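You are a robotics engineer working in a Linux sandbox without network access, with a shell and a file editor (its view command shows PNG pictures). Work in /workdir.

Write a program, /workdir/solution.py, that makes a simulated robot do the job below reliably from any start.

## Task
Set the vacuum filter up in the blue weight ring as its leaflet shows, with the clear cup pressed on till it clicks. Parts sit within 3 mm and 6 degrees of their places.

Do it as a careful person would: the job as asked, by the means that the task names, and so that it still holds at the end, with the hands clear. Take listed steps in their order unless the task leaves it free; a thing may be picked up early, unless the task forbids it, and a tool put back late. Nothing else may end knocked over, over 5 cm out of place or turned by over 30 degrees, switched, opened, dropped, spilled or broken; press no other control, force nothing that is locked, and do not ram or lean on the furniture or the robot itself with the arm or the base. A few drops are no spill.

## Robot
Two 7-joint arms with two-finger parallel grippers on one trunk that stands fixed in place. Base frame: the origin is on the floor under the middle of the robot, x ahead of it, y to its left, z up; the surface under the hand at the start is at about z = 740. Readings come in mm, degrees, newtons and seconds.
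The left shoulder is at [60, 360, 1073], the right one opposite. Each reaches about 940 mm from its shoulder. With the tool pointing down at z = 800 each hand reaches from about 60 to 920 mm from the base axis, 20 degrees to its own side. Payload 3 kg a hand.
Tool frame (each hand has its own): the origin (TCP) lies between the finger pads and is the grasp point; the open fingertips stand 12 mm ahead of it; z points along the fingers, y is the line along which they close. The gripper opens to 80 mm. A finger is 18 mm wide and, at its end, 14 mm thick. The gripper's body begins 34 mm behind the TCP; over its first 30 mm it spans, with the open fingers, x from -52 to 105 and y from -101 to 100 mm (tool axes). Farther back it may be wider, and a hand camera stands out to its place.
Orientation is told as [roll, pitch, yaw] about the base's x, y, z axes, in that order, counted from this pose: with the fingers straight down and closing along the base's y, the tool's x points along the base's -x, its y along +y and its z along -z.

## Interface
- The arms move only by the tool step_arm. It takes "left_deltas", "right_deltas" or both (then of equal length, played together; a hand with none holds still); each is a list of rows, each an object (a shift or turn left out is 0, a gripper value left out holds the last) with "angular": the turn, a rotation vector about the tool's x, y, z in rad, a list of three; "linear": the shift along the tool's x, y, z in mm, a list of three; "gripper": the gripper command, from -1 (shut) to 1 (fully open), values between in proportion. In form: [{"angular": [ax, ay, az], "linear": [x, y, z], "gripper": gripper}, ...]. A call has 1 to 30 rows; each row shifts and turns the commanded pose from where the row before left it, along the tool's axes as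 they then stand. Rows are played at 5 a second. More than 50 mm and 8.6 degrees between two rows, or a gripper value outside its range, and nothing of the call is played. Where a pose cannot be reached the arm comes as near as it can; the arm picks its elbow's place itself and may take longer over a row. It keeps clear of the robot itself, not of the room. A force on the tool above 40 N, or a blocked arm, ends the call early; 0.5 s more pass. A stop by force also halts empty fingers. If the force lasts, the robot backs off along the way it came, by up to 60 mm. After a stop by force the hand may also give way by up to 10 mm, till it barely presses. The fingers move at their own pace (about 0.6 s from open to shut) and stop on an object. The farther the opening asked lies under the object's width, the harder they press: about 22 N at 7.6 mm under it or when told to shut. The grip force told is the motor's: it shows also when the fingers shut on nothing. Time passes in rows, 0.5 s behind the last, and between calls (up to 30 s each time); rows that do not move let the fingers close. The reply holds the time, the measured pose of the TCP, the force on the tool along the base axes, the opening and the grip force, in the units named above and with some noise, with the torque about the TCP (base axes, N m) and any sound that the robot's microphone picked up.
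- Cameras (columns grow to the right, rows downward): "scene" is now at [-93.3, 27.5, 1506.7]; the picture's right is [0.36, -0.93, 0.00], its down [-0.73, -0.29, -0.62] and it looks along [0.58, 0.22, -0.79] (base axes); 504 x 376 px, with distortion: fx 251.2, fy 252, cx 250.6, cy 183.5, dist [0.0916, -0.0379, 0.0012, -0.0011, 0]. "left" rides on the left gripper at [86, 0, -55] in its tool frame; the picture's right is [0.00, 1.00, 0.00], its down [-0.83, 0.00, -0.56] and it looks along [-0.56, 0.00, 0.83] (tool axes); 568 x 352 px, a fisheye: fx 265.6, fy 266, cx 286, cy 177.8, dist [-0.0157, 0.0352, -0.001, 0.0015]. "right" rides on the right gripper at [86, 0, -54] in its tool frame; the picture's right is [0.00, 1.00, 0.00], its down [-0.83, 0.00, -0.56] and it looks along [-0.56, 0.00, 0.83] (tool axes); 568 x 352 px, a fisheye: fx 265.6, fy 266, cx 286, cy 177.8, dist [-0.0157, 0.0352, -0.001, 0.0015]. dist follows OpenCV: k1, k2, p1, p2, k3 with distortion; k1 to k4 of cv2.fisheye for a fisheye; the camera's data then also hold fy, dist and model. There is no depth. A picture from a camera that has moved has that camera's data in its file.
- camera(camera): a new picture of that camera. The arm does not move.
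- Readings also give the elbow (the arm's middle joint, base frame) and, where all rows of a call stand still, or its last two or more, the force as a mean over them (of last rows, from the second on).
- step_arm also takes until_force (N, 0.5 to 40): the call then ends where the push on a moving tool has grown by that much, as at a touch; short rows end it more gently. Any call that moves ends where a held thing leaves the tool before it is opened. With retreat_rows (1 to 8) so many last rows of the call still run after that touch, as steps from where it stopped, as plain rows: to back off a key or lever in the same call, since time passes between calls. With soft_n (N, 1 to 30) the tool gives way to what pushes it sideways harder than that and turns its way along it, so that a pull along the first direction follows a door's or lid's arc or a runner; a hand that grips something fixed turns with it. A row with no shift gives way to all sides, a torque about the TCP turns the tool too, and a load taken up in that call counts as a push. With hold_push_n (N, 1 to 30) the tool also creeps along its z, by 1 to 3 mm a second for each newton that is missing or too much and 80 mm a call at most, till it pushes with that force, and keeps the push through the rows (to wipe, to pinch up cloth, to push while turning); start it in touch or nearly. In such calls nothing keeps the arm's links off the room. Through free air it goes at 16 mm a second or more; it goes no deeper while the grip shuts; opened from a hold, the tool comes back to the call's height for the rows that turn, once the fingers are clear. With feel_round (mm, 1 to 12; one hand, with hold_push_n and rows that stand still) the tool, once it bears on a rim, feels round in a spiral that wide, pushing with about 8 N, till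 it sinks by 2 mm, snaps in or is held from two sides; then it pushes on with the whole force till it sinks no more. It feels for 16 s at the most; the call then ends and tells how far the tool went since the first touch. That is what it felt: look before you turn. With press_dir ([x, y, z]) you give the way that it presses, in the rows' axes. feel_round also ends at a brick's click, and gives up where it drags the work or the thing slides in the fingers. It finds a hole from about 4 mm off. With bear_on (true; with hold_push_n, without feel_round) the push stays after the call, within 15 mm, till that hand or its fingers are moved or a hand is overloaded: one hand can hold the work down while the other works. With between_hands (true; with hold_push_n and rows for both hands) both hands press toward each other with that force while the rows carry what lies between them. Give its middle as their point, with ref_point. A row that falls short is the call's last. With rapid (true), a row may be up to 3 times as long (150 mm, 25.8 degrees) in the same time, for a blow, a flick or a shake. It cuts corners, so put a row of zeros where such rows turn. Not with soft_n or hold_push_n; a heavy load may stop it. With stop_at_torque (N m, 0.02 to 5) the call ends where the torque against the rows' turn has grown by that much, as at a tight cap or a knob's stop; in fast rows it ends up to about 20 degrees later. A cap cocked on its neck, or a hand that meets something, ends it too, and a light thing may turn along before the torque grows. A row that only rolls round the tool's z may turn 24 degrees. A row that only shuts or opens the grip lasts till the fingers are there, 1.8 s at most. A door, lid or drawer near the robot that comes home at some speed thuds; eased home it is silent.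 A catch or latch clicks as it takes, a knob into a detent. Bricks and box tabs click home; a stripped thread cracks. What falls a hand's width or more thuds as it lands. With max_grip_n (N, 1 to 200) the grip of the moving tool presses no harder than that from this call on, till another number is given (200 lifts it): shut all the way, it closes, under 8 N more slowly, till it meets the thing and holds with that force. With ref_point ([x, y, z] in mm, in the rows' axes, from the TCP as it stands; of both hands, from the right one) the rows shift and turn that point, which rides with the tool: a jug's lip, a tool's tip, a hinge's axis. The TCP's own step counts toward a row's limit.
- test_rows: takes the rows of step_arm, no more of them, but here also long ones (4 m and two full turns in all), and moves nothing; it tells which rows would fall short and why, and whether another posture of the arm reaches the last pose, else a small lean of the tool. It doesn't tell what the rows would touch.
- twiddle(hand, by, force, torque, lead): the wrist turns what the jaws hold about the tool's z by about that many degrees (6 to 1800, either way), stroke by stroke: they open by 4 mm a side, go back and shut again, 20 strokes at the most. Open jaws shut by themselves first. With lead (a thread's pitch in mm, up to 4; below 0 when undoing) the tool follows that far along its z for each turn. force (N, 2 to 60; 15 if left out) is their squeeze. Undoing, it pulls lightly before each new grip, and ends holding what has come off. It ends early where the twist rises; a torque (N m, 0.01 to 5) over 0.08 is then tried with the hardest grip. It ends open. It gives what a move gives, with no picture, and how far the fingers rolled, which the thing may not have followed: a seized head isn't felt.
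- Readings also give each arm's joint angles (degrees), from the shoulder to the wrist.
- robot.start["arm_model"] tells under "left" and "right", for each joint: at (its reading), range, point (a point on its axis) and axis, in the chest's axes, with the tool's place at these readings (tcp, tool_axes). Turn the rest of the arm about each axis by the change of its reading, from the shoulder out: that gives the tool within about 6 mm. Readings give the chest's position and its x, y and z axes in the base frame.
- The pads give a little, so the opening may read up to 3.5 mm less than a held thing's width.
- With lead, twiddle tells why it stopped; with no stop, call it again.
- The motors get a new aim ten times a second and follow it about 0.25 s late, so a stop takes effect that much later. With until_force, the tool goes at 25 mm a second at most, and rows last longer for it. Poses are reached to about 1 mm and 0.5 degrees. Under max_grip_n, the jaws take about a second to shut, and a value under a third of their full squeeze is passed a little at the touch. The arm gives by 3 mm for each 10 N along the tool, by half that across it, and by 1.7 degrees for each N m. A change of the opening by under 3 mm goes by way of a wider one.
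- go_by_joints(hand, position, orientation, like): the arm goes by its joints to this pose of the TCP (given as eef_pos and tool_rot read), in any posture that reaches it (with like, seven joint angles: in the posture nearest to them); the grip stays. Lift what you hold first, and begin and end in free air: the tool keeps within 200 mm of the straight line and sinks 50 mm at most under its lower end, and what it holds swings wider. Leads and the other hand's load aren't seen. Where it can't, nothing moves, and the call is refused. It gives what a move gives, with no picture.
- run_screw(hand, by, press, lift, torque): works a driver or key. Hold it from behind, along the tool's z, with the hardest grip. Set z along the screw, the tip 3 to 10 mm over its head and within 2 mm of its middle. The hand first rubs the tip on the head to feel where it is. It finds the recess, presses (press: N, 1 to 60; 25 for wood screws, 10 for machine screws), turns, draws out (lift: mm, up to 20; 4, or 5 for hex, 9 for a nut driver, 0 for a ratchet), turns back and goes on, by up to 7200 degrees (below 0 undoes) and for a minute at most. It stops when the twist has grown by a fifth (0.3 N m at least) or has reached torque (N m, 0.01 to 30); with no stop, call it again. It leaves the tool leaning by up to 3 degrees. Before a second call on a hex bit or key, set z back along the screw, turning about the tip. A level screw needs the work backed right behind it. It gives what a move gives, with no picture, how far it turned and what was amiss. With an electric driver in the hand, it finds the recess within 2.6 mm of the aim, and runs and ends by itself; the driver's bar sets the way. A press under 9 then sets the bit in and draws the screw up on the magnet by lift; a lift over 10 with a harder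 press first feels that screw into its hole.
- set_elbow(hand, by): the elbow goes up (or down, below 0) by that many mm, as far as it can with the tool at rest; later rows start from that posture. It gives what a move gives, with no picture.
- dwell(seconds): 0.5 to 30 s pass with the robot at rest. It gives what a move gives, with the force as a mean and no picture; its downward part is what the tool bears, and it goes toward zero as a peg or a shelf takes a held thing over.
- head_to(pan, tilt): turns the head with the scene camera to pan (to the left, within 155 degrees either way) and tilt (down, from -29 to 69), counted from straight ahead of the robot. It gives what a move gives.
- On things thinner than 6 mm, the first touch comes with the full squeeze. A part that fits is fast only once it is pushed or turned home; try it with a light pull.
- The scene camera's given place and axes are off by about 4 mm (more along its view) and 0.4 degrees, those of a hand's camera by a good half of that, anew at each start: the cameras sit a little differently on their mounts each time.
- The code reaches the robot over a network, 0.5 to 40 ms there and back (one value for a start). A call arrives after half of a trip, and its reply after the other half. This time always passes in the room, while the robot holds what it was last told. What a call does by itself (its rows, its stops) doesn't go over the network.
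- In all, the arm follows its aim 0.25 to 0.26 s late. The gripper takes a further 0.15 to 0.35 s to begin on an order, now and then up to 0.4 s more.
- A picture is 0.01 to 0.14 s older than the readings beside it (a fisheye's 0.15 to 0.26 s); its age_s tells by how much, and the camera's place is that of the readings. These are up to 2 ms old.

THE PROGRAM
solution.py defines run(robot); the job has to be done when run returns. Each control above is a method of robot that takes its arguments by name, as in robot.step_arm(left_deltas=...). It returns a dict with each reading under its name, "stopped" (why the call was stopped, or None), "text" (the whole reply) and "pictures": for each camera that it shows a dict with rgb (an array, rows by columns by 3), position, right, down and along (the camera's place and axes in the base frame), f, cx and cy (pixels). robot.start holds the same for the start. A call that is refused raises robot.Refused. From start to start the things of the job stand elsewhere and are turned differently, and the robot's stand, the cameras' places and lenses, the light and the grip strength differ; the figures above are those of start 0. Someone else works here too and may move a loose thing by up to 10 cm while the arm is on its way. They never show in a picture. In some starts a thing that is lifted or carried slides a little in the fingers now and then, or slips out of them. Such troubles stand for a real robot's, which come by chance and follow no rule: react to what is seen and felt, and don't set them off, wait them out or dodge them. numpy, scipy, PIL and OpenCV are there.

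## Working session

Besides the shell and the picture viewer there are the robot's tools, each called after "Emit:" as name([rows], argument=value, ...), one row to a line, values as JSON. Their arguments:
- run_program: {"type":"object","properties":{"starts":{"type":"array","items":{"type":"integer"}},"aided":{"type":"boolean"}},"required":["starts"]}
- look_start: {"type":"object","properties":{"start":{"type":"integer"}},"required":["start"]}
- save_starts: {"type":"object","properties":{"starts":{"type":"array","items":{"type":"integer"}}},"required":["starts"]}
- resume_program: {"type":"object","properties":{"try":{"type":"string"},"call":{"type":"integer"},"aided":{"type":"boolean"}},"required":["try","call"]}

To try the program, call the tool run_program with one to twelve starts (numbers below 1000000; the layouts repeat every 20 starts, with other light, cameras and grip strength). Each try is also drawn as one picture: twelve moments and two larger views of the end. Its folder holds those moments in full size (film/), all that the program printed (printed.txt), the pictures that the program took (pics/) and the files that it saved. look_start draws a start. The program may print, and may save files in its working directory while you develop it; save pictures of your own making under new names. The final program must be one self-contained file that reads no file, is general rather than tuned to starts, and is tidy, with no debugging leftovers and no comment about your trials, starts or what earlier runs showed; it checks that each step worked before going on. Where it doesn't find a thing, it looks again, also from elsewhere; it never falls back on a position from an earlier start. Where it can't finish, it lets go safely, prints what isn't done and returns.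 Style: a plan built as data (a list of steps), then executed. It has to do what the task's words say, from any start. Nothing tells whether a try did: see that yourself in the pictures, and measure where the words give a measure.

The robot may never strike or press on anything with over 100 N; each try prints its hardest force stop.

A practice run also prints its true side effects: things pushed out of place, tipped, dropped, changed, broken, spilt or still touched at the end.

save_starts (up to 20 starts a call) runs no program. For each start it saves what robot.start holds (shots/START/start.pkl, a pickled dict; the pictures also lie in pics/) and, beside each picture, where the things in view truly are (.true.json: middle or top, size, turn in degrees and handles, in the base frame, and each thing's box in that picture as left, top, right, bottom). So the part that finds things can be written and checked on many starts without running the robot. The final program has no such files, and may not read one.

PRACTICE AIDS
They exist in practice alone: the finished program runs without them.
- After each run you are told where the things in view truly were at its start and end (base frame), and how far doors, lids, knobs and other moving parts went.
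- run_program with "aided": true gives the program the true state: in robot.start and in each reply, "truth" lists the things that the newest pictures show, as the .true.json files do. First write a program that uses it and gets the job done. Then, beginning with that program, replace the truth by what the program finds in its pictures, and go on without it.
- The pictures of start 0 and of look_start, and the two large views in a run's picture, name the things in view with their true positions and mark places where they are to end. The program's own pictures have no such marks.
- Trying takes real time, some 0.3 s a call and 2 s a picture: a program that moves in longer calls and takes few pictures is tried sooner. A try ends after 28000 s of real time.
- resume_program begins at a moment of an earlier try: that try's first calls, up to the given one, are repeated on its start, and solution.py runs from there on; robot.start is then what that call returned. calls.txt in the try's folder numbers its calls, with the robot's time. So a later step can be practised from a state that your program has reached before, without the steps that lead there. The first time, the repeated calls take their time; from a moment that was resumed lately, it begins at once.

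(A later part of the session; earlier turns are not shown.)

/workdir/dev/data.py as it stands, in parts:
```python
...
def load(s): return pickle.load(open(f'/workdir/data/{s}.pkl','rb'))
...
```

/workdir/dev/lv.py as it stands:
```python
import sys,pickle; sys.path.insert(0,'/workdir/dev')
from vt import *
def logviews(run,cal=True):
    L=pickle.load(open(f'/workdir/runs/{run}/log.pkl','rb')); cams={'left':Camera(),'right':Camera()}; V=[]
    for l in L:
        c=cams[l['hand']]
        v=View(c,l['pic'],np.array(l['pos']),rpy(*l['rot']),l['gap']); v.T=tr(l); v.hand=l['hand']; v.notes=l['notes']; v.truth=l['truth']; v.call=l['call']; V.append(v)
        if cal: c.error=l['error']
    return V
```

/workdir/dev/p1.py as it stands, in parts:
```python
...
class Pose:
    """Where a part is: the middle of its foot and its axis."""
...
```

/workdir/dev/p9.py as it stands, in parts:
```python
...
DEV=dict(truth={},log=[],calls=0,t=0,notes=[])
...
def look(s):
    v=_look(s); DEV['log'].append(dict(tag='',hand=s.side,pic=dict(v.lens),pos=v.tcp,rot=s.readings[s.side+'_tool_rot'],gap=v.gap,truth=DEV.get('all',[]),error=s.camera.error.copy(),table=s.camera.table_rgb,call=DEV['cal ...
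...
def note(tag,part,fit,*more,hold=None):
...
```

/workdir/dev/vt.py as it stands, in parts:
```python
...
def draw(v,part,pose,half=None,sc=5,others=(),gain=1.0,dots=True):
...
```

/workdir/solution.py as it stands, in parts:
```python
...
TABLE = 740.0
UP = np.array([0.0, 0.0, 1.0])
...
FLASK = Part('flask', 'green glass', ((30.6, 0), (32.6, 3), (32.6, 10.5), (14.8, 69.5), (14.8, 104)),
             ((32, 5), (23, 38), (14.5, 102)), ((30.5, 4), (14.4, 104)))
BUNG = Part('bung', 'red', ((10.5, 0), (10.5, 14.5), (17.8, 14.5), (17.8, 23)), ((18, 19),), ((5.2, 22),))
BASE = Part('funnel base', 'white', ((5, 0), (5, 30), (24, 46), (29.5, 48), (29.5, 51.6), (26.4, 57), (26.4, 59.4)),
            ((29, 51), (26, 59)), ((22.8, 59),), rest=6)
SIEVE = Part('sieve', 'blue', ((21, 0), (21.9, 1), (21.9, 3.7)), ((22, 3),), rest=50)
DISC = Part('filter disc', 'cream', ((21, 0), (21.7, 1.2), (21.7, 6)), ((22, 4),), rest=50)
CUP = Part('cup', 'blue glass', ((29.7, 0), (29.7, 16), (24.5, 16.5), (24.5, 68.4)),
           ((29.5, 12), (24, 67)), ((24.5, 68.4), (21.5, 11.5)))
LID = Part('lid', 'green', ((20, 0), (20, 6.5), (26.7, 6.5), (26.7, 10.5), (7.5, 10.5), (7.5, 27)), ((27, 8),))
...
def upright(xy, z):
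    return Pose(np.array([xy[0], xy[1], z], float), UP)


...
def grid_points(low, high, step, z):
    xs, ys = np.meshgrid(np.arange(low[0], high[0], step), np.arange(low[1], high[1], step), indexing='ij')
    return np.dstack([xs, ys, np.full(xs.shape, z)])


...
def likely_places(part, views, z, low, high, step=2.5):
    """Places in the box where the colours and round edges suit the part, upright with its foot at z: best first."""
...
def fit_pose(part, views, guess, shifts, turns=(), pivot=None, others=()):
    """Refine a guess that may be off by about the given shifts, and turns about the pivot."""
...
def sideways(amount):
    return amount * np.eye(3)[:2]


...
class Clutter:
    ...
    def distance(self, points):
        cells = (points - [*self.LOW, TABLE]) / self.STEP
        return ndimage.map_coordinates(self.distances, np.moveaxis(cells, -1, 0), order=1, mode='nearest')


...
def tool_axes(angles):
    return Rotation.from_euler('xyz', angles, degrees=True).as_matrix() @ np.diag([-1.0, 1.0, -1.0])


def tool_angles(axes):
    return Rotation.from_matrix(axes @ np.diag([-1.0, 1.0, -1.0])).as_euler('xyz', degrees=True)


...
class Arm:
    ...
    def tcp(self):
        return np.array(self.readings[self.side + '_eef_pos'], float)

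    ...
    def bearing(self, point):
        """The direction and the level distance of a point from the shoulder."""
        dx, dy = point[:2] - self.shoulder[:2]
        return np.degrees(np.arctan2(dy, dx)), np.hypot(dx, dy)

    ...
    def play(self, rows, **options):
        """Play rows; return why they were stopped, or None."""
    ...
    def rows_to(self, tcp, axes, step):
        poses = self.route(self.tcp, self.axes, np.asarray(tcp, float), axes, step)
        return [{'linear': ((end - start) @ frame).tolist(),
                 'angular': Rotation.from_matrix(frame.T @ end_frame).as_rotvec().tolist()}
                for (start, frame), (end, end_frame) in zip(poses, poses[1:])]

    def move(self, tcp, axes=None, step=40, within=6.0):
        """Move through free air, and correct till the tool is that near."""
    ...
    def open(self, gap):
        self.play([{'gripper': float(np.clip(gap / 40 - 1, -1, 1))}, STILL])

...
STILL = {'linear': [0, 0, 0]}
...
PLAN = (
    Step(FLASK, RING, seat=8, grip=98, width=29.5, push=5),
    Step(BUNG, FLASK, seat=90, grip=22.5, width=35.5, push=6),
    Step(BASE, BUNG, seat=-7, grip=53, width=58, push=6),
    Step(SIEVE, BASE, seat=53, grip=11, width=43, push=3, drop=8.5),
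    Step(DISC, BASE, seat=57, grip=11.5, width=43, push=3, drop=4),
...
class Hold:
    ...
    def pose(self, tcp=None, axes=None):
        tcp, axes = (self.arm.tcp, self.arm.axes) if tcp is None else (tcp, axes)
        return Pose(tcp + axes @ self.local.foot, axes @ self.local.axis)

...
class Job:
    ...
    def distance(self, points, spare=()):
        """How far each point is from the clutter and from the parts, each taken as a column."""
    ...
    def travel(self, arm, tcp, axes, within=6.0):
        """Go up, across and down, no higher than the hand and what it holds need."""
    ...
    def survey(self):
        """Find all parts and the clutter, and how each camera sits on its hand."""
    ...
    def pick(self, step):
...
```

View /tmp/m.png

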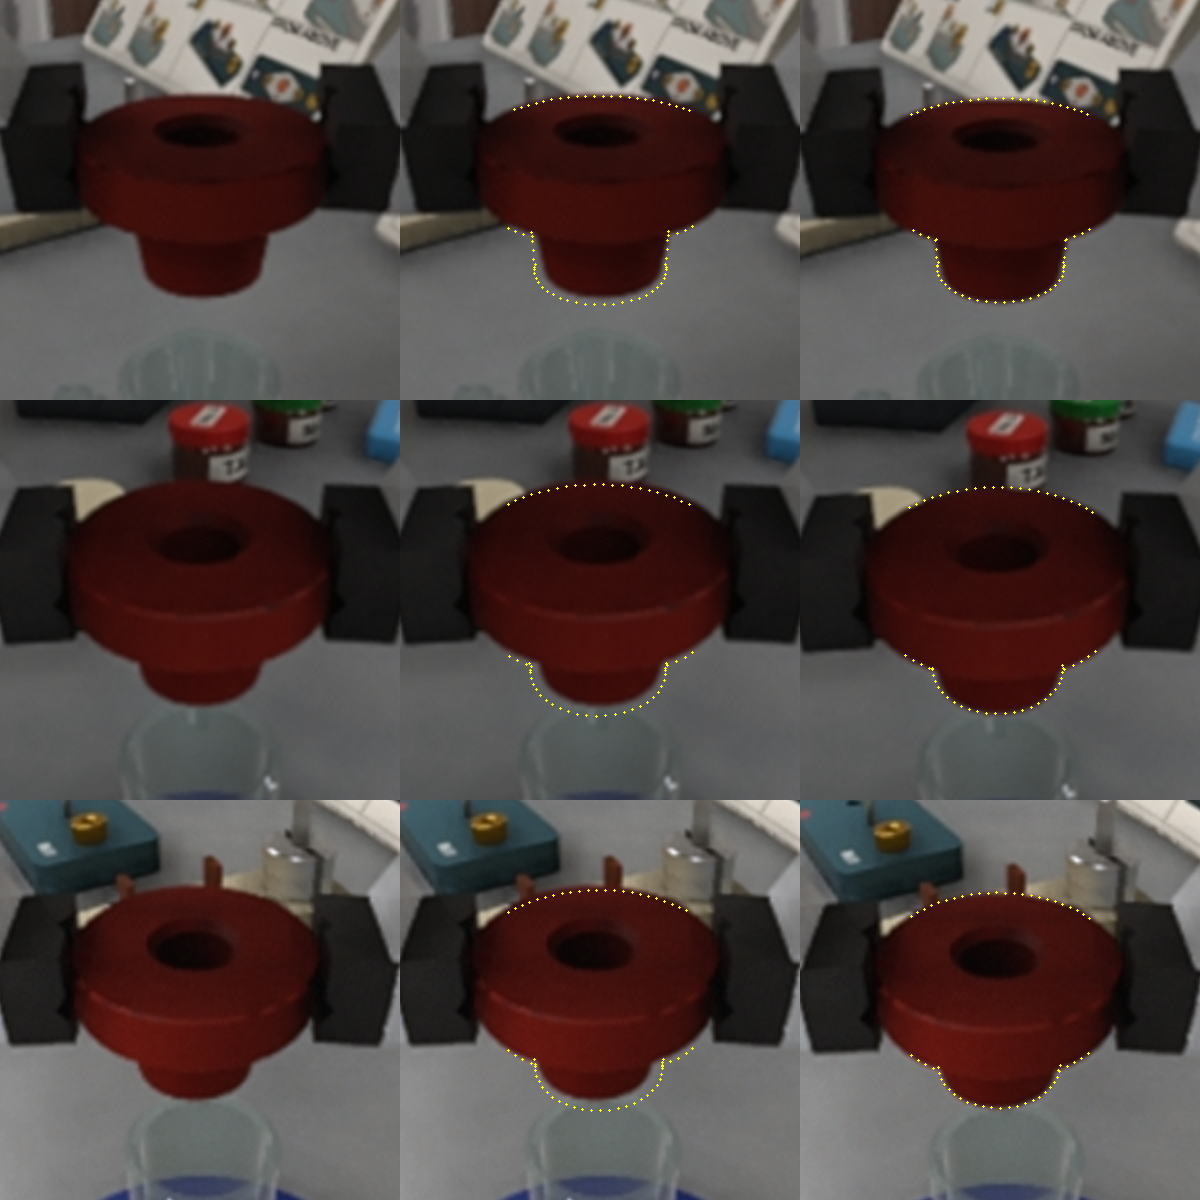

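```bash
cd /workdir; cat > dev/drop.py <<'E'

def _run(robot):
    job = Job(robot)
    rng = np.random.default_rng(int(abs(robot.start['pictures']['scene']['position'][0]*1000)))
    def search(part, views, low, high, z):
        return fit_pose(part, views, upright(likely_places(part, views, z, low, high)[0][1], z), sideways(4)).pose
    job.search = search
    job.survey()
    job.check_hold = lambda tag: None
    for step in PLAN:
        part = step.part
        try:
            try: job.pick(step)
            except Setback as e:
                note('setback', part, None, e)
                for arm in job.arms:
                    if arm.tcp[2] < 900: arm.open(80); arm.move(arm.tcp + 80 * UP)
                job.hold = None
                continue
            arm = job.hold.arm
            c = grid_points([300, -250], [680, 300], 10, TABLE + 20).reshape(-1, 3)
            c = c[np.linalg.norm(c[:, :2] - arm.shoulder[:2], axis=1) < 680]
            d = np.minimum(job.distance(c), 70) + rng.uniform(0, 25, len(c))
            spot = c[d.argmax()]
            z = {FLASK: 790, BUNG: 874, BASE: 883, SIEVE: 912, DISC: 912, CUP: 917, LID: 972}[part] + step.grip
            tw = arm.bearing(spot)[0] + rng.uniform(-60, 60)
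            job.travel(arm, np.r_[spot[:2], max(z, 960)], tool_axes([0, 0, tw]))
            v = arm.look(); DEV['log'][-1]['tag'] = 'hold ' + part.name; DEV['log'][-1]['hold'] = (job.hold.pose().foot, job.hold.pose().axis)
            lean = rng.choice([0, 10, 25]) if part is not FLASK else 35
            arm.move(np.r_[spot[:2], z], tool_axes([0, -lean, tw]))
            arm.play([{'gripper': 1, 'linear': [0, 8, 0]}] + [{'linear': [0, 8, 0]}] * 2 + [STILL] * 8)
            job.hold = None
            for twist in (-50, 50):
                job.travel(arm, np.r_[spot[:2], 1050], tool_axes([0, 0, arm.bearing(spot)[0] + twist])); arm.look(); DEV['log'][-1]['tag'] = 'wide ' + part.name
            t = DEV['truth'].get(part)
            note('fallen', part, None, 'lean', lean, 'from', spot[:2], t and (t['centre'], t['tilt'], t['yaw'], t['foot_top_z']))
            if not t or t['centre'][2] < 700: continue
            at = np.array(t['centre'], float)
            job.places[part] = upright(at, t['foot_top_z'][1] - part.height)
            if np.linalg.norm(at[:2] - arm.shoulder[:2]) > 760: continue
            for twist in (70, 0, -70):
                job.travel(arm, np.r_[at[:2] + rng.normal(0, 6, 2), 895], tool_axes([0, 0, arm.bearing(at)[0] + twist])); arm.look(); DEV['log'][-1]['tag'] = 'close ' + part.name
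        except Setback as e:
            note('setback', part, None, e); job.hold = None
            for arm in job.arms: arm.open(80); arm.move(np.r_[arm.tcp[:2], 1050])
E
cat dev/p[1-5].py dev/p9.py dev/drop.py > solution.py
```

```text
(no output)
```

Emit:
run_program(starts=[0,2,4,7,9,12], aided=true)

```text
start 0: the program ran to its end; ended at 216 s after 127 calls; force stops 0; side effects: vf foot on the floor; picture: runs/016_start0/film.png
truly, at the start (base frame, mm): flask weight ring middle [508.0, 156.0, 753.0], turned -25.0 degrees; side-arm flask middle [679.0, 49.0, 792.0], turned -92.0 degrees; rubber bung middle [430.0, 353.0, 751.0], turned -78.0 degrees; funnel base middle [625.0, -52.0, 776.0], turned -91.0 degrees; sieve plate middle [547.0, -50.0, 792.0], turned -91.0 degrees; filter disc middle [472.0, -48.0, 793.0], turned -91.0 degrees; funnel lid middle [366.0, 199.0, 753.0], turned 107.0 degrees; funnel cup middle [653.0, 155.0, 774.0], turned 59.0 degrees; exhaust poppet middle [526.0, 430.0, 757.0], turned -90.0 degrees; funnel stand middle [547.0, -50.0, 765.0], turned -91.0 degrees; exhaust cap middle [430.0, 560.0, 755.0], turned -90.0 degrees; pump vane middle [575.0, 430.0, 771.0], turned -90.0 degrees; drive coupling middle [495.0, 540.0, 750.0], turned -90.0 degrees; pump vane middle [622.0, 430.0, 771.0], turned -90.0 degrees; rotor stand middle [600.0, 430.0, 753.0], turned -90.0 degrees; brass thumb nut middle [495.0, 605.0, 748.0], turned -90.0 degrees
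truly, at the end (base frame, mm): flask weight ring middle [508.0, 156.0, 753.0], turned -25.0 degrees; side-arm flask middle [706.0, 349.0, 763.0], turned 40.0 degrees; rubber bung middle [377.0, 411.0, 751.0], turned -102.0 degrees; funnel base middle [323.0, -460.0, 18.0], turned 66.0 degrees; sieve plate middle [547.0, -50.0, 792.0], turned -91.0 degrees; filter disc middle [472.0, -48.0, 793.0], turned -91.0 degrees; funnel lid middle [366.0, 199.0, 753.0], turned 107.0 degrees; funnel cup middle [653.0, 155.0, 774.0], turned 59.0 degrees; cold pack middle [405.0, -290.0, 751.0], turned -90.0 degrees; brown carton left bottom flap middle [428.0, -495.0, 748.0], turned to 0.0 degrees (shut 90.0, open 0.0); brown carton front bottom flap middle [424.0, -525.0, 742.0], turned to 0.0 degrees (shut 90.0, open 0.0); main jar middle [490.0, -255.0, 761.0], turned -90.0 degrees; tails jar middle [520.0, -175.0, 761.0], turned -90.0 degrees; brown carton left wall middle [515.0, -495.0, 748.0], turned to 2.0 degrees (shut 90.0, open 0.0); brown carton middle [515.0, -525.0, 742.0], turned -90.0 degrees; heads jar middle [490.0, -335.0, 761.0], turned -90.0 degrees
truly, parts that move: brown carton left bottom flap turns from 90 (shut) to 0 (open) degrees: 0 at the start, 0 to 0 on the way, 0 at the end; brown carton front bottom flap turns from 90 (shut) to 0 (open) degrees: 0 at the start, 0 to 0 on the way, 0 at the end; brown carton left wall turns from 90 (shut) to 0 (open) degrees: 2 at the start, 2 to 2 on the way, 2 at the end; brown carton back bottom flap turns from 90 (shut) to 0 (open) degrees: 0 at the start, 0 to 0 on the way, 0 at the end
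KeyError: Part(name='funnel base', colour='white', profile=((5, 0), (5, 30), (24, 46), (29.5, 48), (29.5, 51.6), (26.4, 57), (26.4, 59.4)), probes=((2

start 2: the program ran to its end; ended at 131 s after 80 calls; force stops 0; side effects: none; picture: runs/016_start2/film.png
truly, at the start (base frame, mm): flask weight ring middle [513.0, 44.0, 753.0], turned 161.0 degrees; side-arm flask middle [653.0, 115.0, 792.0], turned 119.0 degrees; rubber bung middle [446.0, 236.0, 751.0], turned 96.0 degrees; funnel base middle [620.0, -134.0, 776.0], turned -89.0 degrees; sieve plate middle [542.0, -135.0, 792.0], turned -89.0 degrees; filter disc middle [467.0, -136.0, 793.0], turned -89.0 degrees; funnel lid middle [388.0, -143.0, 753.0], turned 91.0 degrees; funnel cup middle [339.0, 29.0, 774.0], turned 29.0 degrees; pump vane middle [572.0, 330.0, 771.0], turned -90.0 degrees; pump vane middle [525.0, 330.0, 771.0], turned -90.0 degrees; slotted rotor middle [624.0, 330.0, 782.0], turned -90.0 degrees; rotor stand middle [550.0, 330.0, 753.0], turned -90.0 degrees; exhaust poppet middle [476.0, 330.0, 757.0], turned -90.0 degrees; funnel stand middle [542.0, -135.0, 765.0], turned -89.0 degrees; shipping label middle [565.0, -400.0, 815.0], turned -90.0 degrees; vacuum filter leaflet middle [829.0, 18.0, 873.0], turned -88.0 degrees
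truly, at the end (base frame, mm): flask weight ring middle [513.0, 44.0, 753.0], turned 161.0 degrees; side-arm flask middle [400.0, 142.0, 792.0], turned 88.0 degrees; rubber bung middle [446.0, 236.0, 751.0], turned 96.0 degrees; funnel base middle [620.0, -134.0, 776.0], turned -89.0 degrees; sieve plate middle [542.0, -135.0, 792.0], turned -89.0 degrees; filter disc middle [467.0, -136.0, 793.0], turned -89.0 degrees; funnel lid middle [388.0, -143.0, 753.0], turned 91.0 degrees; funnel cup middle [339.0, 29.0, 774.0], turned 29.0 degrees; heads jar middle [440.0, -435.0, 761.0], turned -90.0 degrees; shipping label middle [565.0, -400.0, 815.0], turned -90.0 degrees; brown carton left bottom flap middle [378.0, -595.0, 748.0], turned to 0.0 degrees (shut 90.0, open 0.0); cold pack middle [355.0, -390.0, 751.0], turned -90.0 degrees; brown carton left wall middle [465.0, -595.0, 748.0], turned to 2.0 degrees (shut 90.0, open 0.0); main jar middle [440.0, -355.0, 761.0], turned -90.0 degrees; brown carton front bottom flap middle [374.0, -625.0, 742.0], turned to 0.0 degrees (shut 90.0, open 0.0); brown carton middle [465.0, -625.0, 742.0], turned -90.0 degrees
truly, parts that move: brown carton left bottom flap turns from 90 (shut) to 0 (open) degrees: 0 at the start, 0 to 0 on the way, 0 at the end; brown carton left wall turns from 90 (shut) to 0 (open) degrees: 2 at the start, 2 to 2 on the way, 2 at the end; brown carton front bottom flap turns from 90 (shut) to 0 (open) degrees: 0 at the start, 0 to 0 on the way, 0 at the end
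KeyError: Part(name='flask', colour='green glass', profile=((30.6, 0), (32.6, 3), (32.6, 10.5), (14.8, 69.5), (14.8, 104)), probes=((32, 5), (23, 38),

start 4: the program ran to its end; ended at 496 s after 313 calls; force stops 0; side effects: none; picture: runs/016_start4/film.png
truly, at the start (base frame, mm): flask weight ring middle [316.0, 45.0, 753.0], turned -24.0 degrees; side-arm flask middle [486.0, 38.0, 792.0], turned 51.0 degrees; rubber bung middle [286.0, -118.0, 751.0], turned -86.0 degrees; funnel base middle [585.0, -111.0, 776.0], turned -84.0 degrees; sieve plate middle [508.0, -119.0, 792.0], turned -84.0 degrees; filter disc middle [433.0, -128.0, 793.0], turned -84.0 degrees; funnel lid middle [360.0, 211.0, 753.0], turned 94.0 degrees; funnel cup middle [619.0, 93.0, 774.0], turned 44.0 degrees; funnel stand middle [508.0, -119.0, 765.0], turned -84.0 degrees; tails jar middle [420.0, -275.0, 761.0], turned -90.0 degrees; shipping label middle [515.0, -400.0, 815.0], turned -90.0 degrees; slotted rotor middle [574.0, 330.0, 782.0], turned -90.0 degrees; pump vane middle [522.0, 330.0, 771.0], turned -90.0 degrees; label feeder middle [541.0, -400.0, 777.0], turned -90.0 degrees; main jar middle [390.0, -355.0, 761.0], turned -90.0 degrees; pump vane middle [475.0, 330.0, 771.0], turned -90.0 degrees
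truly, at the end (base frame, mm): flask weight ring middle [316.0, 45.0, 753.0], turned -24.0 degrees; side-arm flask middle [446.0, 269.0, 771.0], turned 169.0 degrees; rubber bung middle [469.0, 113.0, 751.0], turned 6.0 degrees; funnel base middle [473.0, -249.0, 770.0], turned -53.0 degrees; sieve plate middle [482.0, 20.0, 742.0], turned -130.0 degrees; filter disc middle [289.0, -87.0, 743.0], turned -111.0 degrees; funnel lid middle [618.0, 19.0, 753.0], turned 14.0 degrees; funnel cup middle [313.0, -172.0, 774.0], turned 5.0 degrees; vacuum filter leaflet middle [803.0, -8.0, 873.0], turned -91.0 degrees; funnel stand middle [508.0, -119.0, 765.0], turned -84.0 degrees; shipping label middle [515.0, -400.0, 815.0], turned -90.0 degrees; slotted rotor middle [574.0, 330.0, 782.0], turned -90.0 degrees; heads jar middle [390.0, -435.0, 761.0], turned -90.0 degrees; pump vane middle [522.0, 330.0, 771.0], turned -90.0 degrees; brown carton left wall middle [415.0, -595.0, 748.0], turned to 2.0 degrees (shut 90.0, open 0.0); brown carton left bottom flap middle [328.0, -595.0, 748.0], turned to 0.0 degrees (shut 90.0, open 0.0)
truly, parts that move: brown carton left wall turns from 90 (shut) to 0 (open) degrees: 2 at the start, 2 to 2 on the way, 2 at the end; brown carton left bottom flap turns from 90 (shut) to 0 (open) degrees: 0 at the start, 0 to 0 on the way, 0 at the end

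start 7: the program ran to its end; ended at 141 s after 81 calls; force stops 0; side effects: vf flask broken; picture: runs/016_start7/film.png
truly, at the start (base frame, mm): flask weight ring middle [609.0, 42.0, 753.0], turned -10.0 degrees; side-arm flask middle [744.0, 168.0, 792.0], turned 81.0 degrees; rubber bung middle [483.0, 148.0, 751.0], turned 13.0 degrees; funnel base middle [635.0, -128.0, 776.0], turned -92.0 degrees; sieve plate middle [557.0, -126.0, 792.0], turned -92.0 degrees; filter disc middle [482.0, -123.0, 793.0], turned -92.0 degrees; funnel lid middle [539.0, 278.0, 753.0], turned 12.0 degrees; funnel cup middle [594.0, 174.0, 774.0], turned -34.0 degrees; pump vane middle [625.0, 380.0, 771.0], turned -90.0 degrees; exhaust poppet middle [576.0, 380.0, 757.0], turned -90.0 degrees; pump vane middle [672.0, 380.0, 771.0], turned -90.0 degrees; rotor stand middle [650.0, 380.0, 753.0], turned -90.0 degrees; funnel stand middle [557.0, -126.0, 765.0], turned -92.0 degrees; tails jar middle [570.0, -225.0, 761.0], turned -90.0 degrees; drive coupling middle [545.0, 490.0, 750.0], turned -90.0 degrees; slotted rotor middle [724.0, 380.0, 782.0], turned -90.0 degrees
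truly, at the end (base frame, mm): flask weight ring middle [609.0, 42.0, 753.0], turned -10.0 degrees; side-arm flask middle [-8786.0, 244.0, -60050.0], turned -72.0 degrees; rubber bung middle [483.0, 148.0, 751.0], turned 13.0 degrees; funnel base middle [635.0, -128.0, 776.0], turned -92.0 degrees; sieve plate middle [557.0, -126.0, 792.0], turned -92.0 degrees; filter disc middle [482.0, -123.0, 793.0], turned -92.0 degrees; funnel lid middle [539.0, 278.0, 753.0], turned 12.0 degrees; funnel cup middle [594.0, 174.0, 774.0], turned -34.0 degrees; brown carton left bottom flap middle [478.0, -545.0, 748.0], turned to 0.0 degrees (shut 90.0, open 0.0); brown carton front bottom flap middle [474.0, -575.0, 742.0], turned to 0.0 degrees (shut 90.0, open 0.0); cold pack middle [455.0, -340.0, 751.0], turned -90.0 degrees; heads jar middle [540.0, -385.0, 761.0], turned -90.0 degrees; funnel stand middle [557.0, -126.0, 765.0], turned -92.0 degrees; brown carton left wall middle [565.0, -545.0, 748.0], turned to 2.0 degrees (shut 90.0, open 0.0); brown carton middle [565.0, -575.0, 742.0], turned -90.0 degrees; main jar middle [540.0, -305.0, 761.0], turned -90.0 degrees
truly, parts that move: brown carton left bottom flap turns from 90 (shut) to 0 (open) degrees: 0 at the start, 0 to 0 on the way, 0 at the end; brown carton front bottom flap turns from 90 (shut) to 0 (open) degrees: 0 at the start, 0 to 0 on the way, 0 at the end; brown carton left wall turns from 90 (shut) to 0 (open) degrees: 2 at the start, 2 to 2 on the way, 2 at the end
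KeyError: Part(name='flask', colour='green glass', profile=((30.6, 0), (32.6, 3), (32.6, 10.5), (14.8, 69.5), (14.8, 104)), probes=((32, 5), (23, 38),

start 9: the program ran to its end; ended at 136 s after 83 calls; force stops 0; side effects: none; picture: runs/016_start9/film.png
truly, at the start (base frame, mm): flask weight ring middle [570.0, 90.0, 753.0], turned -101.0 degrees; side-arm flask middle [731.0, 106.0, 792.0], turned -130.0 degrees; rubber bung middle [384.0, 271.0, 751.0], turned 166.0 degrees; funnel base middle [591.0, -61.0, 776.0], turned -61.0 degrees; sieve plate middle [523.0, -98.0, 792.0], turned -61.0 degrees; filter disc middle [457.0, -134.0, 793.0], turned -61.0 degrees; funnel lid middle [474.0, 259.0, 753.0], turned 150.0 degrees; funnel cup middle [441.0, 146.0, 774.0], turned -54.0 degrees; exhaust poppet middle [526.0, 380.0, 757.0], turned -90.0 degrees; pump vane middle [575.0, 380.0, 771.0], turned -90.0 degrees; funnel stand middle [523.0, -98.0, 765.0], turned -61.0 degrees; pump vane middle [622.0, 380.0, 771.0], turned -90.0 degrees; tails jar middle [520.0, -225.0, 761.0], turned -90.0 degrees; rotor stand middle [600.0, 380.0, 753.0], turned -90.0 degrees; drive coupling middle [495.0, 490.0, 750.0], turned -90.0 degrees; slotted rotor middle [674.0, 380.0, 782.0], turned -90.0 degrees
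truly, at the end (base frame, mm): flask weight ring middle [570.0, 90.0, 753.0], turned -101.0 degrees; side-arm flask middle [360.0, 107.0, 792.0], turned -147.0 degrees; rubber bung middle [384.0, 271.0, 751.0], turned 166.0 degrees; funnel base middle [591.0, -61.0, 776.0], turned -61.0 degrees; sieve plate middle [523.0, -98.0, 792.0], turned -61.0 degrees; filter disc middle [457.0, -134.0, 793.0], turned -61.0 degrees; funnel lid middle [474.0, 259.0, 753.0], turned 150.0 degrees; funnel cup middle [441.0, 146.0, 774.0], turned -54.0 degrees; brown carton left bottom flap middle [428.0, -545.0, 748.0], turned to 0.0 degrees (shut 90.0, open 0.0); brown carton front bottom flap middle [424.0, -575.0, 742.0], turned to 0.0 degrees (shut 90.0, open 0.0); heads jar middle [490.0, -385.0, 761.0], turned -90.0 degrees; brown carton left wall middle [515.0, -545.0, 748.0], turned to 2.0 degrees (shut 90.0, open 0.0); cold pack middle [405.0, -340.0, 751.0], turned -90.0 degrees; shipping label middle [615.0, -350.0, 815.0], turned -90.0 degrees; main jar middle [490.0, -305.0, 761.0], turned -90.0 degrees; brown carton back bottom flap middle [424.0, -725.0, 751.0], turned to 0.0 degrees (shut 90.0, open 0.0)
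truly, parts that move: brown carton left bottom flap turns from 90 (shut) to 0 (open) degrees: 0 at the start, 0 to 0 on the way, 0 at the end; brown carton front bottom flap turns from 90 (shut) to 0 (open) degrees: 0 at the start, 0 to 0 on the way, 0 at the end; brown carton left wall turns from 90 (shut) to 0 (open) degrees: 2 at the start, 2 to 2 on the way, 2 at the end; brown carton back bottom flap turns from 90 (shut) to 0 (open) degrees: 0 at the start, 0 to 0 on the way, 0 at the end
KeyError: Part(name='flask', colour='green glass', profile=((30.6, 0), (32.6, 3), (32.6, 10.5), (14.8, 69.5), (14.8, 104)), probes=((32, 5), (23, 38),

start 12: the program ran to its end; ended at 454 s after 294 calls; force stops 0; side effects: none; picture: runs/016_start12/film.png
truly, at the start (base frame, mm): flask weight ring middle [522.0, 8.0, 753.0], turned 6.0 degrees; side-arm flask middle [579.0, 244.0, 792.0], turned 79.0 degrees; rubber bung middle [364.0, 50.0, 751.0], turned -91.0 degrees; funnel base middle [612.0, -135.0, 776.0], turned -87.0 degrees; sieve plate middle [534.0, -139.0, 792.0], turned -87.0 degrees; filter disc middle [459.0, -143.0, 793.0], turned -87.0 degrees; funnel lid middle [355.0, -22.0, 753.0], turned -147.0 degrees; funnel cup middle [429.0, 146.0, 774.0], turned 94.0 degrees; shipping label middle [565.0, -400.0, 815.0], turned -90.0 degrees; label feeder middle [591.0, -400.0, 777.0], turned -90.0 degrees; tails jar middle [470.0, -275.0, 761.0], turned -90.0 degrees; slotted rotor middle [624.0, 330.0, 782.0], turned -90.0 degrees; main jar middle [440.0, -355.0, 761.0], turned -90.0 degrees; pump vane middle [572.0, 330.0, 771.0], turned -90.0 degrees; pump vane middle [525.0, 330.0, 771.0], turned -90.0 degrees; funnel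 stand middle [534.0, -139.0, 765.0], turned -87.0 degrees
truly, at the end (base frame, mm): flask weight ring middle [522.0, 8.0, 753.0], turned 6.0 degrees; side-arm flask middle [662.0, 57.0, 792.0], turned 2.0 degrees; rubber bung middle [606.0, 171.0, 751.0], turned -80.0 degrees; funnel base middle [322.0, 125.0, 770.0], turned -111.0 degrees; sieve plate middle [353.0, -194.0, 742.0], turned -69.0 degrees; filter disc middle [349.0, 241.0, 743.0], turned 76.0 degrees; funnel lid middle [365.0, -37.0, 753.0], turned -173.0 degrees; funnel cup middle [649.0, -279.0, 774.0], turned 5.0 degrees; funnel stand middle [534.0, -139.0, 765.0], turned -87.0 degrees; tails jar middle [470.0, -275.0, 761.0], turned -90.0 degrees; exhaust cap middle [380.0, 460.0, 755.0], turned -90.0 degrees; inlet strainer middle [380.0, 540.0, 752.0], turned -90.0 degrees; brass thumb nut middle [445.0, 505.0, 748.0], turned -90.0 degrees; drive coupling middle [445.0, 440.0, 750.0], turned -90.0 degrees; brass thumb nut middle [445.0, 565.0, 748.0], turned -90.0 degrees; main jar middle [440.0, -355.0, 761.0], turned -90.0 degrees
truly, parts that move: brown carton left bottom flap turns from 90 (shut) to 0 (open) degrees: 0 at the start, 0 to 0 on the way, 0 at the end; brown carton left wall turns from 90 (shut) to 0 (open) degrees: 2 at the start, 2 to 2 on the way, 2 at the end; brown carton front bottom flap turns from 90 (shut) to 0 (open) degrees: 0 at the start, 0 to 0 on the way, 0 at the end
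```

```bash
cd /workdir; grep -h "fallen\|setback" runs/016_*/notes.txt | cut -c1-200; grep -h -A14 Traceback runs/016_start2/notes.txt | grep -v "~~\|\^\^" | cut -c1-150; grep -h "call" runs/016_start7/notes.txt | cut -c1-100
```

```text
  81 v17  fallen   flask       lean 35 from [500. 290.] ([706.0, 349.0, 763.0], 101, 40.0, [710.0, 816.0])
 100 v21  setback  bung        the fingers did not get hold of the bung
 127 v25  fallen   funnel base lean 25 from [ 320. -190.] ([323.0, -460.0, 18.0], 62, 66.0, [-31.0, 66.0])
  80 v17  fallen   flask       lean 35 from [610. 120.] ([662.0, 57.0, 792.0], 0, 2.0, [740.0, 844.0])
 114 v24  fallen   bung        lean 10 from [550. 190.] ([606.0, 171.0, 751.0], 180, -80.0, [740.0, 763.0])
 147 v31  fallen   funnel base lean 0 from [310. 120.] ([322.0, 125.0, 770.0], 0, -111.0, [740.0, 800.0])
 184 v38  fallen   sieve       lean 0 from [ 360. -200.] ([353.0, -194.0, 742.0], 0, -69.0, [740.0, 744.0])
 218 v45  fallen   filter disc lean 10 from [360. 250.] ([349.0, 241.0, 743.0], 0, 76.0, [740.0, 746.0])
 252 v52  fallen   cup         lean 10 from [ 580. -250.] ([649.0, -279.0, 774.0], 0, 5.0, [740.0, 808.0])
 284 v59  fallen   lid         lean 0 from [390. -50.] ([365.0, -37.0, 753.0], 0, -173.0, [740.0, 767.0])
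  77 v15  setback  flask       the left arm does not get to [ 340.  160. 1050.]
  79 v17  fallen   flask       lean 35 from [450. 120.] ([446.0, 269.0, 771.0], 90, 169.0, [722.0, 819.0])
 117 v24  fallen   bung        lean 0 from [470. 100.] ([469.0, 113.0, 751.0], 0, 6.0, [740.0, 763.0])
 156 v31  fallen   funnel base lean 25 from [ 540. -230.] ([473.0, -249.0, 770.0], 180, -53.0, [740.0, 800.0])
 195 v38  fallen   sieve       lean 0 from [480.  10.] ([482.0, 20.0, 742.0], 0, -130.0, [740.0, 744.0])
 230 v45  fallen   filter disc lean 10 from [ 320. -110.] ([289.0, -87.0, 743.0], 180, -111.0, [740.0, 746.0])
 265 v52  fallen   cup         lean 0 from [ 310. -180.] ([313.0, -172.0, 774.0], 0, 5.0, [740.0, 808.0])
 303 v59  fallen   lid         lean 0 from [600.   0.] ([618.0, 19.0, 753.0], 0, 14.0, [740.0, 767.0])
  81 v17  fallen   flask       lean 35 from [330. -40.] ([-8786.0, 244.0, -60050.0], 165, -72.0, [-60111.0, -59988.0])
  79 v15  setback  flask       the left arm does not get to [ 320.  140. 1050.]
Traceback (most recent call last):
  File "solution.py", line 897, in run
    try: _run(Spy(robot))
  File "solution.py", line 913, in _run
    try: job.pick(step)
  File "solution.py", line 759, in pick
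    arm, axes, grip = self.choose_grasp(step)
  File "solution.py", line 735, in choose_grasp
    foot, target = self.places[step.part].foot, self.places[step.onto].at(step.seat)
KeyError: Part(name='flask', colour='green glass', profile=((30.6, 0), (32.6, 3), (32.6, 10.5), (14.8, 69.5), (14.8, 104)), probes=((32, 5), (23, 38),

   [call 74 t 129] ['heard: crash'] None [340.7, -17.4, 887.9] [382.7, -500.8, 1079.2]
Traceback (most recent call last):
```

```bash
cd /workdir; sed -n 66,80p runs/016_start2/calls.txt; cat > dev/x.py <<'E'

def run(robot):
    job=Job(robot); arm=job.arms[0]
    print(arm.tcp, tool_angles(arm.axes), job.arms[1].tcp, robot.start['left_joint angles'])
    print([(j['range']) for j in robot.start['arm_model']['left']['joints']] if 'arm_model' in robot.start else robot.start.keys())
    p=np.array([340,160,1050.])
    for tw in (-50,0,50):
        r=robot.test_rows(left_deltas=arm.rows_to(p,tool_axes([0,0,arm.bearing(p)[0]+tw]),60))
        print(tw,{k:v for k,v in r.items() if k!='text'}.keys(), r['text'][:500])
E
cat dev/p[1-5].py dev/p9.py dev/x.py > solution.py
```

```text
66 108.3 s step_arm
67 110.3 s step_arm
68 114.0 s step_arm
69 115.1 s dwell
70 115.1 s camera
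71 118.8 s step_arm
72 121.5 s step_arm
73 124.8 s step_arm
74 125.9 s step_arm
75 126.6 s step_arm
76 127.3 s step_arm
77 128.0 s step_arm
78 128.9 s step_arm
79 129.8 s step_arm
80 130.9 s step_arm
```

Emit:
resume_program(try="016_start2", call=77)

```text
start 2: the program crashed; ended at 129 s after 0 calls; force stops 0; side effects: none; picture: runs/017_start2/film.png
truly, at the start (base frame, mm): flask weight ring middle [513.0, 44.0, 753.0], turned 161.0 degrees; side-arm flask middle [653.0, 115.0, 792.0], turned 119.0 degrees; rubber bung middle [446.0, 236.0, 751.0], turned 96.0 degrees; funnel base middle [620.0, -134.0, 776.0], turned -89.0 degrees; sieve plate middle [542.0, -135.0, 792.0], turned -89.0 degrees; filter disc middle [467.0, -136.0, 793.0], turned -89.0 degrees; funnel lid middle [388.0, -143.0, 753.0], turned 91.0 degrees; funnel cup middle [339.0, 29.0, 774.0], turned 29.0 degrees; pump vane middle [572.0, 330.0, 771.0], turned -90.0 degrees; pump vane middle [525.0, 330.0, 771.0], turned -90.0 degrees; slotted rotor middle [624.0, 330.0, 782.0], turned -90.0 degrees; rotor stand middle [550.0, 330.0, 753.0], turned -90.0 degrees; exhaust poppet middle [476.0, 330.0, 757.0], turned -90.0 degrees; funnel stand middle [542.0, -135.0, 765.0], turned -89.0 degrees; shipping label middle [565.0, -400.0, 815.0], turned -90.0 degrees; vacuum filter leaflet middle [829.0, 18.0, 873.0], turned -88.0 degrees
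truly, at the end (base frame, mm): flask weight ring middle [513.0, 44.0, 753.0], turned 161.0 degrees; side-arm flask middle [400.0, 145.0, 792.0], turned 85.0 degrees; rubber bung middle [446.0, 236.0, 751.0], turned 96.0 degrees; funnel base middle [620.0, -134.0, 776.0], turned -89.0 degrees; sieve plate middle [542.0, -135.0, 792.0], turned -89.0 degrees; filter disc middle [467.0, -136.0, 793.0], turned -89.0 degrees; funnel lid middle [388.0, -143.0, 753.0], turned 91.0 degrees; funnel cup middle [339.0, 29.0, 774.0], turned 29.0 degrees; heads jar middle [440.0, -435.0, 761.0], turned -90.0 degrees; shipping label middle [565.0, -400.0, 815.0], turned -90.0 degrees; brown carton left bottom flap middle [378.0, -595.0, 748.0], turned to 0.0 degrees (shut 90.0, open 0.0); exhaust poppet middle [476.0, 330.0, 757.0], turned -90.0 degrees; cold pack middle [355.0, -390.0, 751.0], turned -90.0 degrees; main jar middle [440.0, -355.0, 761.0], turned -90.0 degrees; brown carton left wall middle [465.0, -595.0, 748.0], turned to 2.0 degrees (shut 90.0, open 0.0); pump vane middle [525.0, 330.0, 771.0], turned -90.0 degrees
truly, parts that move: brown carton left bottom flap turns from 90 (shut) to 0 (open) degrees: 0 at the start, 0 to 0 on the way, 0 at the end; brown carton left wall turns from 90 (shut) to 0 (open) degrees: 2 at the start, 2 to 2 on the way, 2 at the end; brown carton front bottom flap turns from 90 (shut) to 0 (open) degrees: 0 at the start, 0 to 0 on the way, 0 at the end
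[ 352.6  174.6 1045.6] [  0.4 -28.5 -50.6] [ 377.2 -498.3 1079.8] [71.1, -28.0, -34.1, 143.5, 163.3, -33.0, -182.2]
Traceback (most recent call last):
  File "solution.py", line 905, in run
    print([(j['range']) for j in robot.start['arm_model']['left']['joints']] if 'arm_model' in robot.start else robot.start.keys())
                                 ~~~~~~~~~~~~~~~~~~~~~~~~~~~~~~~~^^^^^^^^^^
KeyError: 'joints'
```

```bash
cd /workdir; python3 - <<'E'
import pickle,glob,json
f=sorted(glob.glob('shots/*/start.pkl'))[0]; s=pickle.load(open(f,'rb'))
print(f); m=s['arm_model']; print(type(m), m.keys()); print(json.dumps(m['left']))
print(s['left_joint angles'])
E
cat > dev/x.py <<'E'

def run(robot):
    job=Job(robot); arm=job.arms[0]
    p=np.array([340,160,1050.])
    for tw in (-50,50):
        r=robot.test_rows(left_deltas=arm.rows_to(p,tool_axes([0,0,arm.bearing(p)[0]+tw]),60))
        print(tw,{k:v for k,v in r.items() if k!='text'}, r['text'][:700])
    r=robot.test_rows(left_deltas=[STILL]); print(r)
E
cat dev/p[1-5].py dev/p9.py dev/x.py > solution.py
```

```text
shots/0/start.pkl
<class 'dict'> dict_keys(['left', 'right'])
{"at": [-14.15, -30.82, 2.56, 152.71, 1.54, 58.1, -12.75], "range": [[-164.0, 164.0], [-99.0, 99.0], [-164.0, 164.0], [6.0, 174.0], [-164.0, 164.0], [-33.0, 179.0], [-209.0, 119.0]], "point": [[60.0, 360.0, 0.0], [60.0, 360.0, 0.0], [-97.0, 320.4, 271.4], [-27.5, 334.2, 313.6], [333.5, 413.7, 180.7], [333.5, 413.7, 180.7], [419.3, 433.1, 73.7]], "axis": [[0.0, 0.0, -1.0], [-0.2445, 0.9697, 0.0], [0.4968, 0.1253, -0.8588], [-0.2071, 0.978, 0.0228], [-0.828, -0.1877, 0.5285], [-0.2211, 0.9753, 0.0], [0.0001, 0.0, 1.0]], "slides": [false, false, false, false, false, false, false], "tcp": [419.3, 433.1, -26.3], "tool_axes": [[-1.0, -0.0003, 0.0001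], [-0.0003, 1.0, 0.0], [-0.0001, 0.0, -1.0]]}
[-14.2, -30.8, 2.6, 152.7, 1.5, 58.1, -12.8]
```

Emit:
resume_program(try="016_start2", call=77)

```text
start 2: the program ran to its end; ended at 129 s after 3 calls; force stops 0; side effects: none; picture: runs/018_start2/film.png
truly, at the start (base frame, mm): flask weight ring middle [513.0, 44.0, 753.0], turned 161.0 degrees; side-arm flask middle [653.0, 115.0, 792.0], turned 119.0 degrees; rubber bung middle [446.0, 236.0, 751.0], turned 96.0 degrees; funnel base middle [620.0, -134.0, 776.0], turned -89.0 degrees; sieve plate middle [542.0, -135.0, 792.0], turned -89.0 degrees; filter disc middle [467.0, -136.0, 793.0], turned -89.0 degrees; funnel lid middle [388.0, -143.0, 753.0], turned 91.0 degrees; funnel cup middle [339.0, 29.0, 774.0], turned 29.0 degrees; pump vane middle [572.0, 330.0, 771.0], turned -90.0 degrees; pump vane middle [525.0, 330.0, 771.0], turned -90.0 degrees; slotted rotor middle [624.0, 330.0, 782.0], turned -90.0 degrees; rotor stand middle [550.0, 330.0, 753.0], turned -90.0 degrees; exhaust poppet middle [476.0, 330.0, 757.0], turned -90.0 degrees; funnel stand middle [542.0, -135.0, 765.0], turned -89.0 degrees; shipping label middle [565.0, -400.0, 815.0], turned -90.0 degrees; vacuum filter leaflet middle [829.0, 18.0, 873.0], turned -88.0 degrees
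truly, at the end (base frame, mm): flask weight ring middle [513.0, 44.0, 753.0], turned 161.0 degrees; side-arm flask middle [400.0, 145.0, 792.0], turned 85.0 degrees; rubber bung middle [446.0, 236.0, 751.0], turned 96.0 degrees; funnel base middle [620.0, -134.0, 776.0], turned -89.0 degrees; sieve plate middle [542.0, -135.0, 792.0], turned -89.0 degrees; filter disc middle [467.0, -136.0, 793.0], turned -89.0 degrees; funnel lid middle [388.0, -143.0, 753.0], turned 91.0 degrees; funnel cup middle [339.0, 29.0, 774.0], turned 29.0 degrees; heads jar middle [440.0, -435.0, 761.0], turned -90.0 degrees; shipping label middle [565.0, -400.0, 815.0], turned -90.0 degrees; brown carton left bottom flap middle [378.0, -595.0, 748.0], turned to 0.0 degrees (shut 90.0, open 0.0); exhaust poppet middle [476.0, 330.0, 757.0], turned -90.0 degrees; cold pack middle [355.0, -390.0, 751.0], turned -90.0 degrees; main jar middle [440.0, -355.0, 761.0], turned -90.0 degrees; brown carton left wall middle [465.0, -595.0, 748.0], turned to 2.0 degrees (shut 90.0, open 0.0); pump vane middle [525.0, 330.0, 771.0], turned -90.0 degrees
truly, parts that move: brown carton left bottom flap turns from 90 (shut) to 0 (open) degrees: 0 at the start, 0 to 0 on the way, 0 at the end; brown carton left wall turns from 90 (shut) to 0 (open) degrees: 2 at the start, 2 to 2 on the way, 2 at the end
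-50 {'stopped': None, 'left hand would fall short': 'row 1, 2, 3, 4, 5, 6, 7, 8, 9 (row 1: joint 5, 6 at its end (1 is at the shoulder); short by 2.0 mm and 5.0 degrees; another posture of the arm reaches the last pose)', 'pictures': {}} left hand would fall short: row 1, 2, 3, 4, 5, 6, 7, 8, 9 (row 1: joint 5, 6 at its end (1 is at the shoulder); short by 2.0 mm and 5.0 degrees; another posture of the arm reaches the last pose)
50 {'stopped': None, 'left hand would fall short': 'row 2, 3, 4, 5, 6, 7, 8, 9, 10, 11, 12, 13 (row 2: joint 5, 6 at its end (1 is at the shoulder); short by 2.0 mm and 3.0 degrees; another posture of the arm reaches the last pose)', 'pictures': {}} left hand would fall short: row 2, 3, 4, 5, 6, 7, 8, 9, 10, 11, 12, 13 (row 2: joint 5, 6 at its end (1 is at the shoulder); short by 2.0 mm and 3.0 degrees; another posture of the arm reaches the last pose)
{'stopped': None, 'text': 'every row is in reach', 'every row is in reach': '', 'pictures': {}}
```

```bash
cd /workdir; sed -i "s/v.call=l\['call'\];/v.call=l['call']; v.tag=l['tag']; v.hold=l.get('hold');/" dev/lv.py; cat > /tmp/a.py <<'E'
import sys; sys.path.insert(0,'/workdir/dev')
from lv import *
ims=[]
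for run,inv in (('016_start12',0),('016_start4',1)):
    V=logviews(run); C=[v for v in V if v.tag=='close funnel base']; H=[v for v in V if v.tag=='hold funnel base'][0]
    g=Pose(np.r_[C[0].T[BASE],740+59.4*inv],UP*(1-2*inv))
    f=fit_pose(BASE,C,g,sideways(1)); print(f)
    ims.append(np.hstack([draw(C[0],BASE,f.pose,half=65),draw(C[2],BASE,f.pose,half=65,dots=False),draw(H,BASE,Pose(*H.hold),half=110)]))
cv2.imwrite('/tmp/m.png',np.vstack(ims)[...,::-1])
E
python3 /tmp/a.py
```

```text
Fit(pose=Pose(foot=array([321.29, 125.37, 740.  ]), axis=array([0., 0., 1.])), support=0.9076972570481205, points=518)
Fit(pose=Pose(foot=array([ 473.35, -248.81,  799.4 ]), axis=array([ 0.,  0., -1.])), support=0.9159638372611977, points=454)
```

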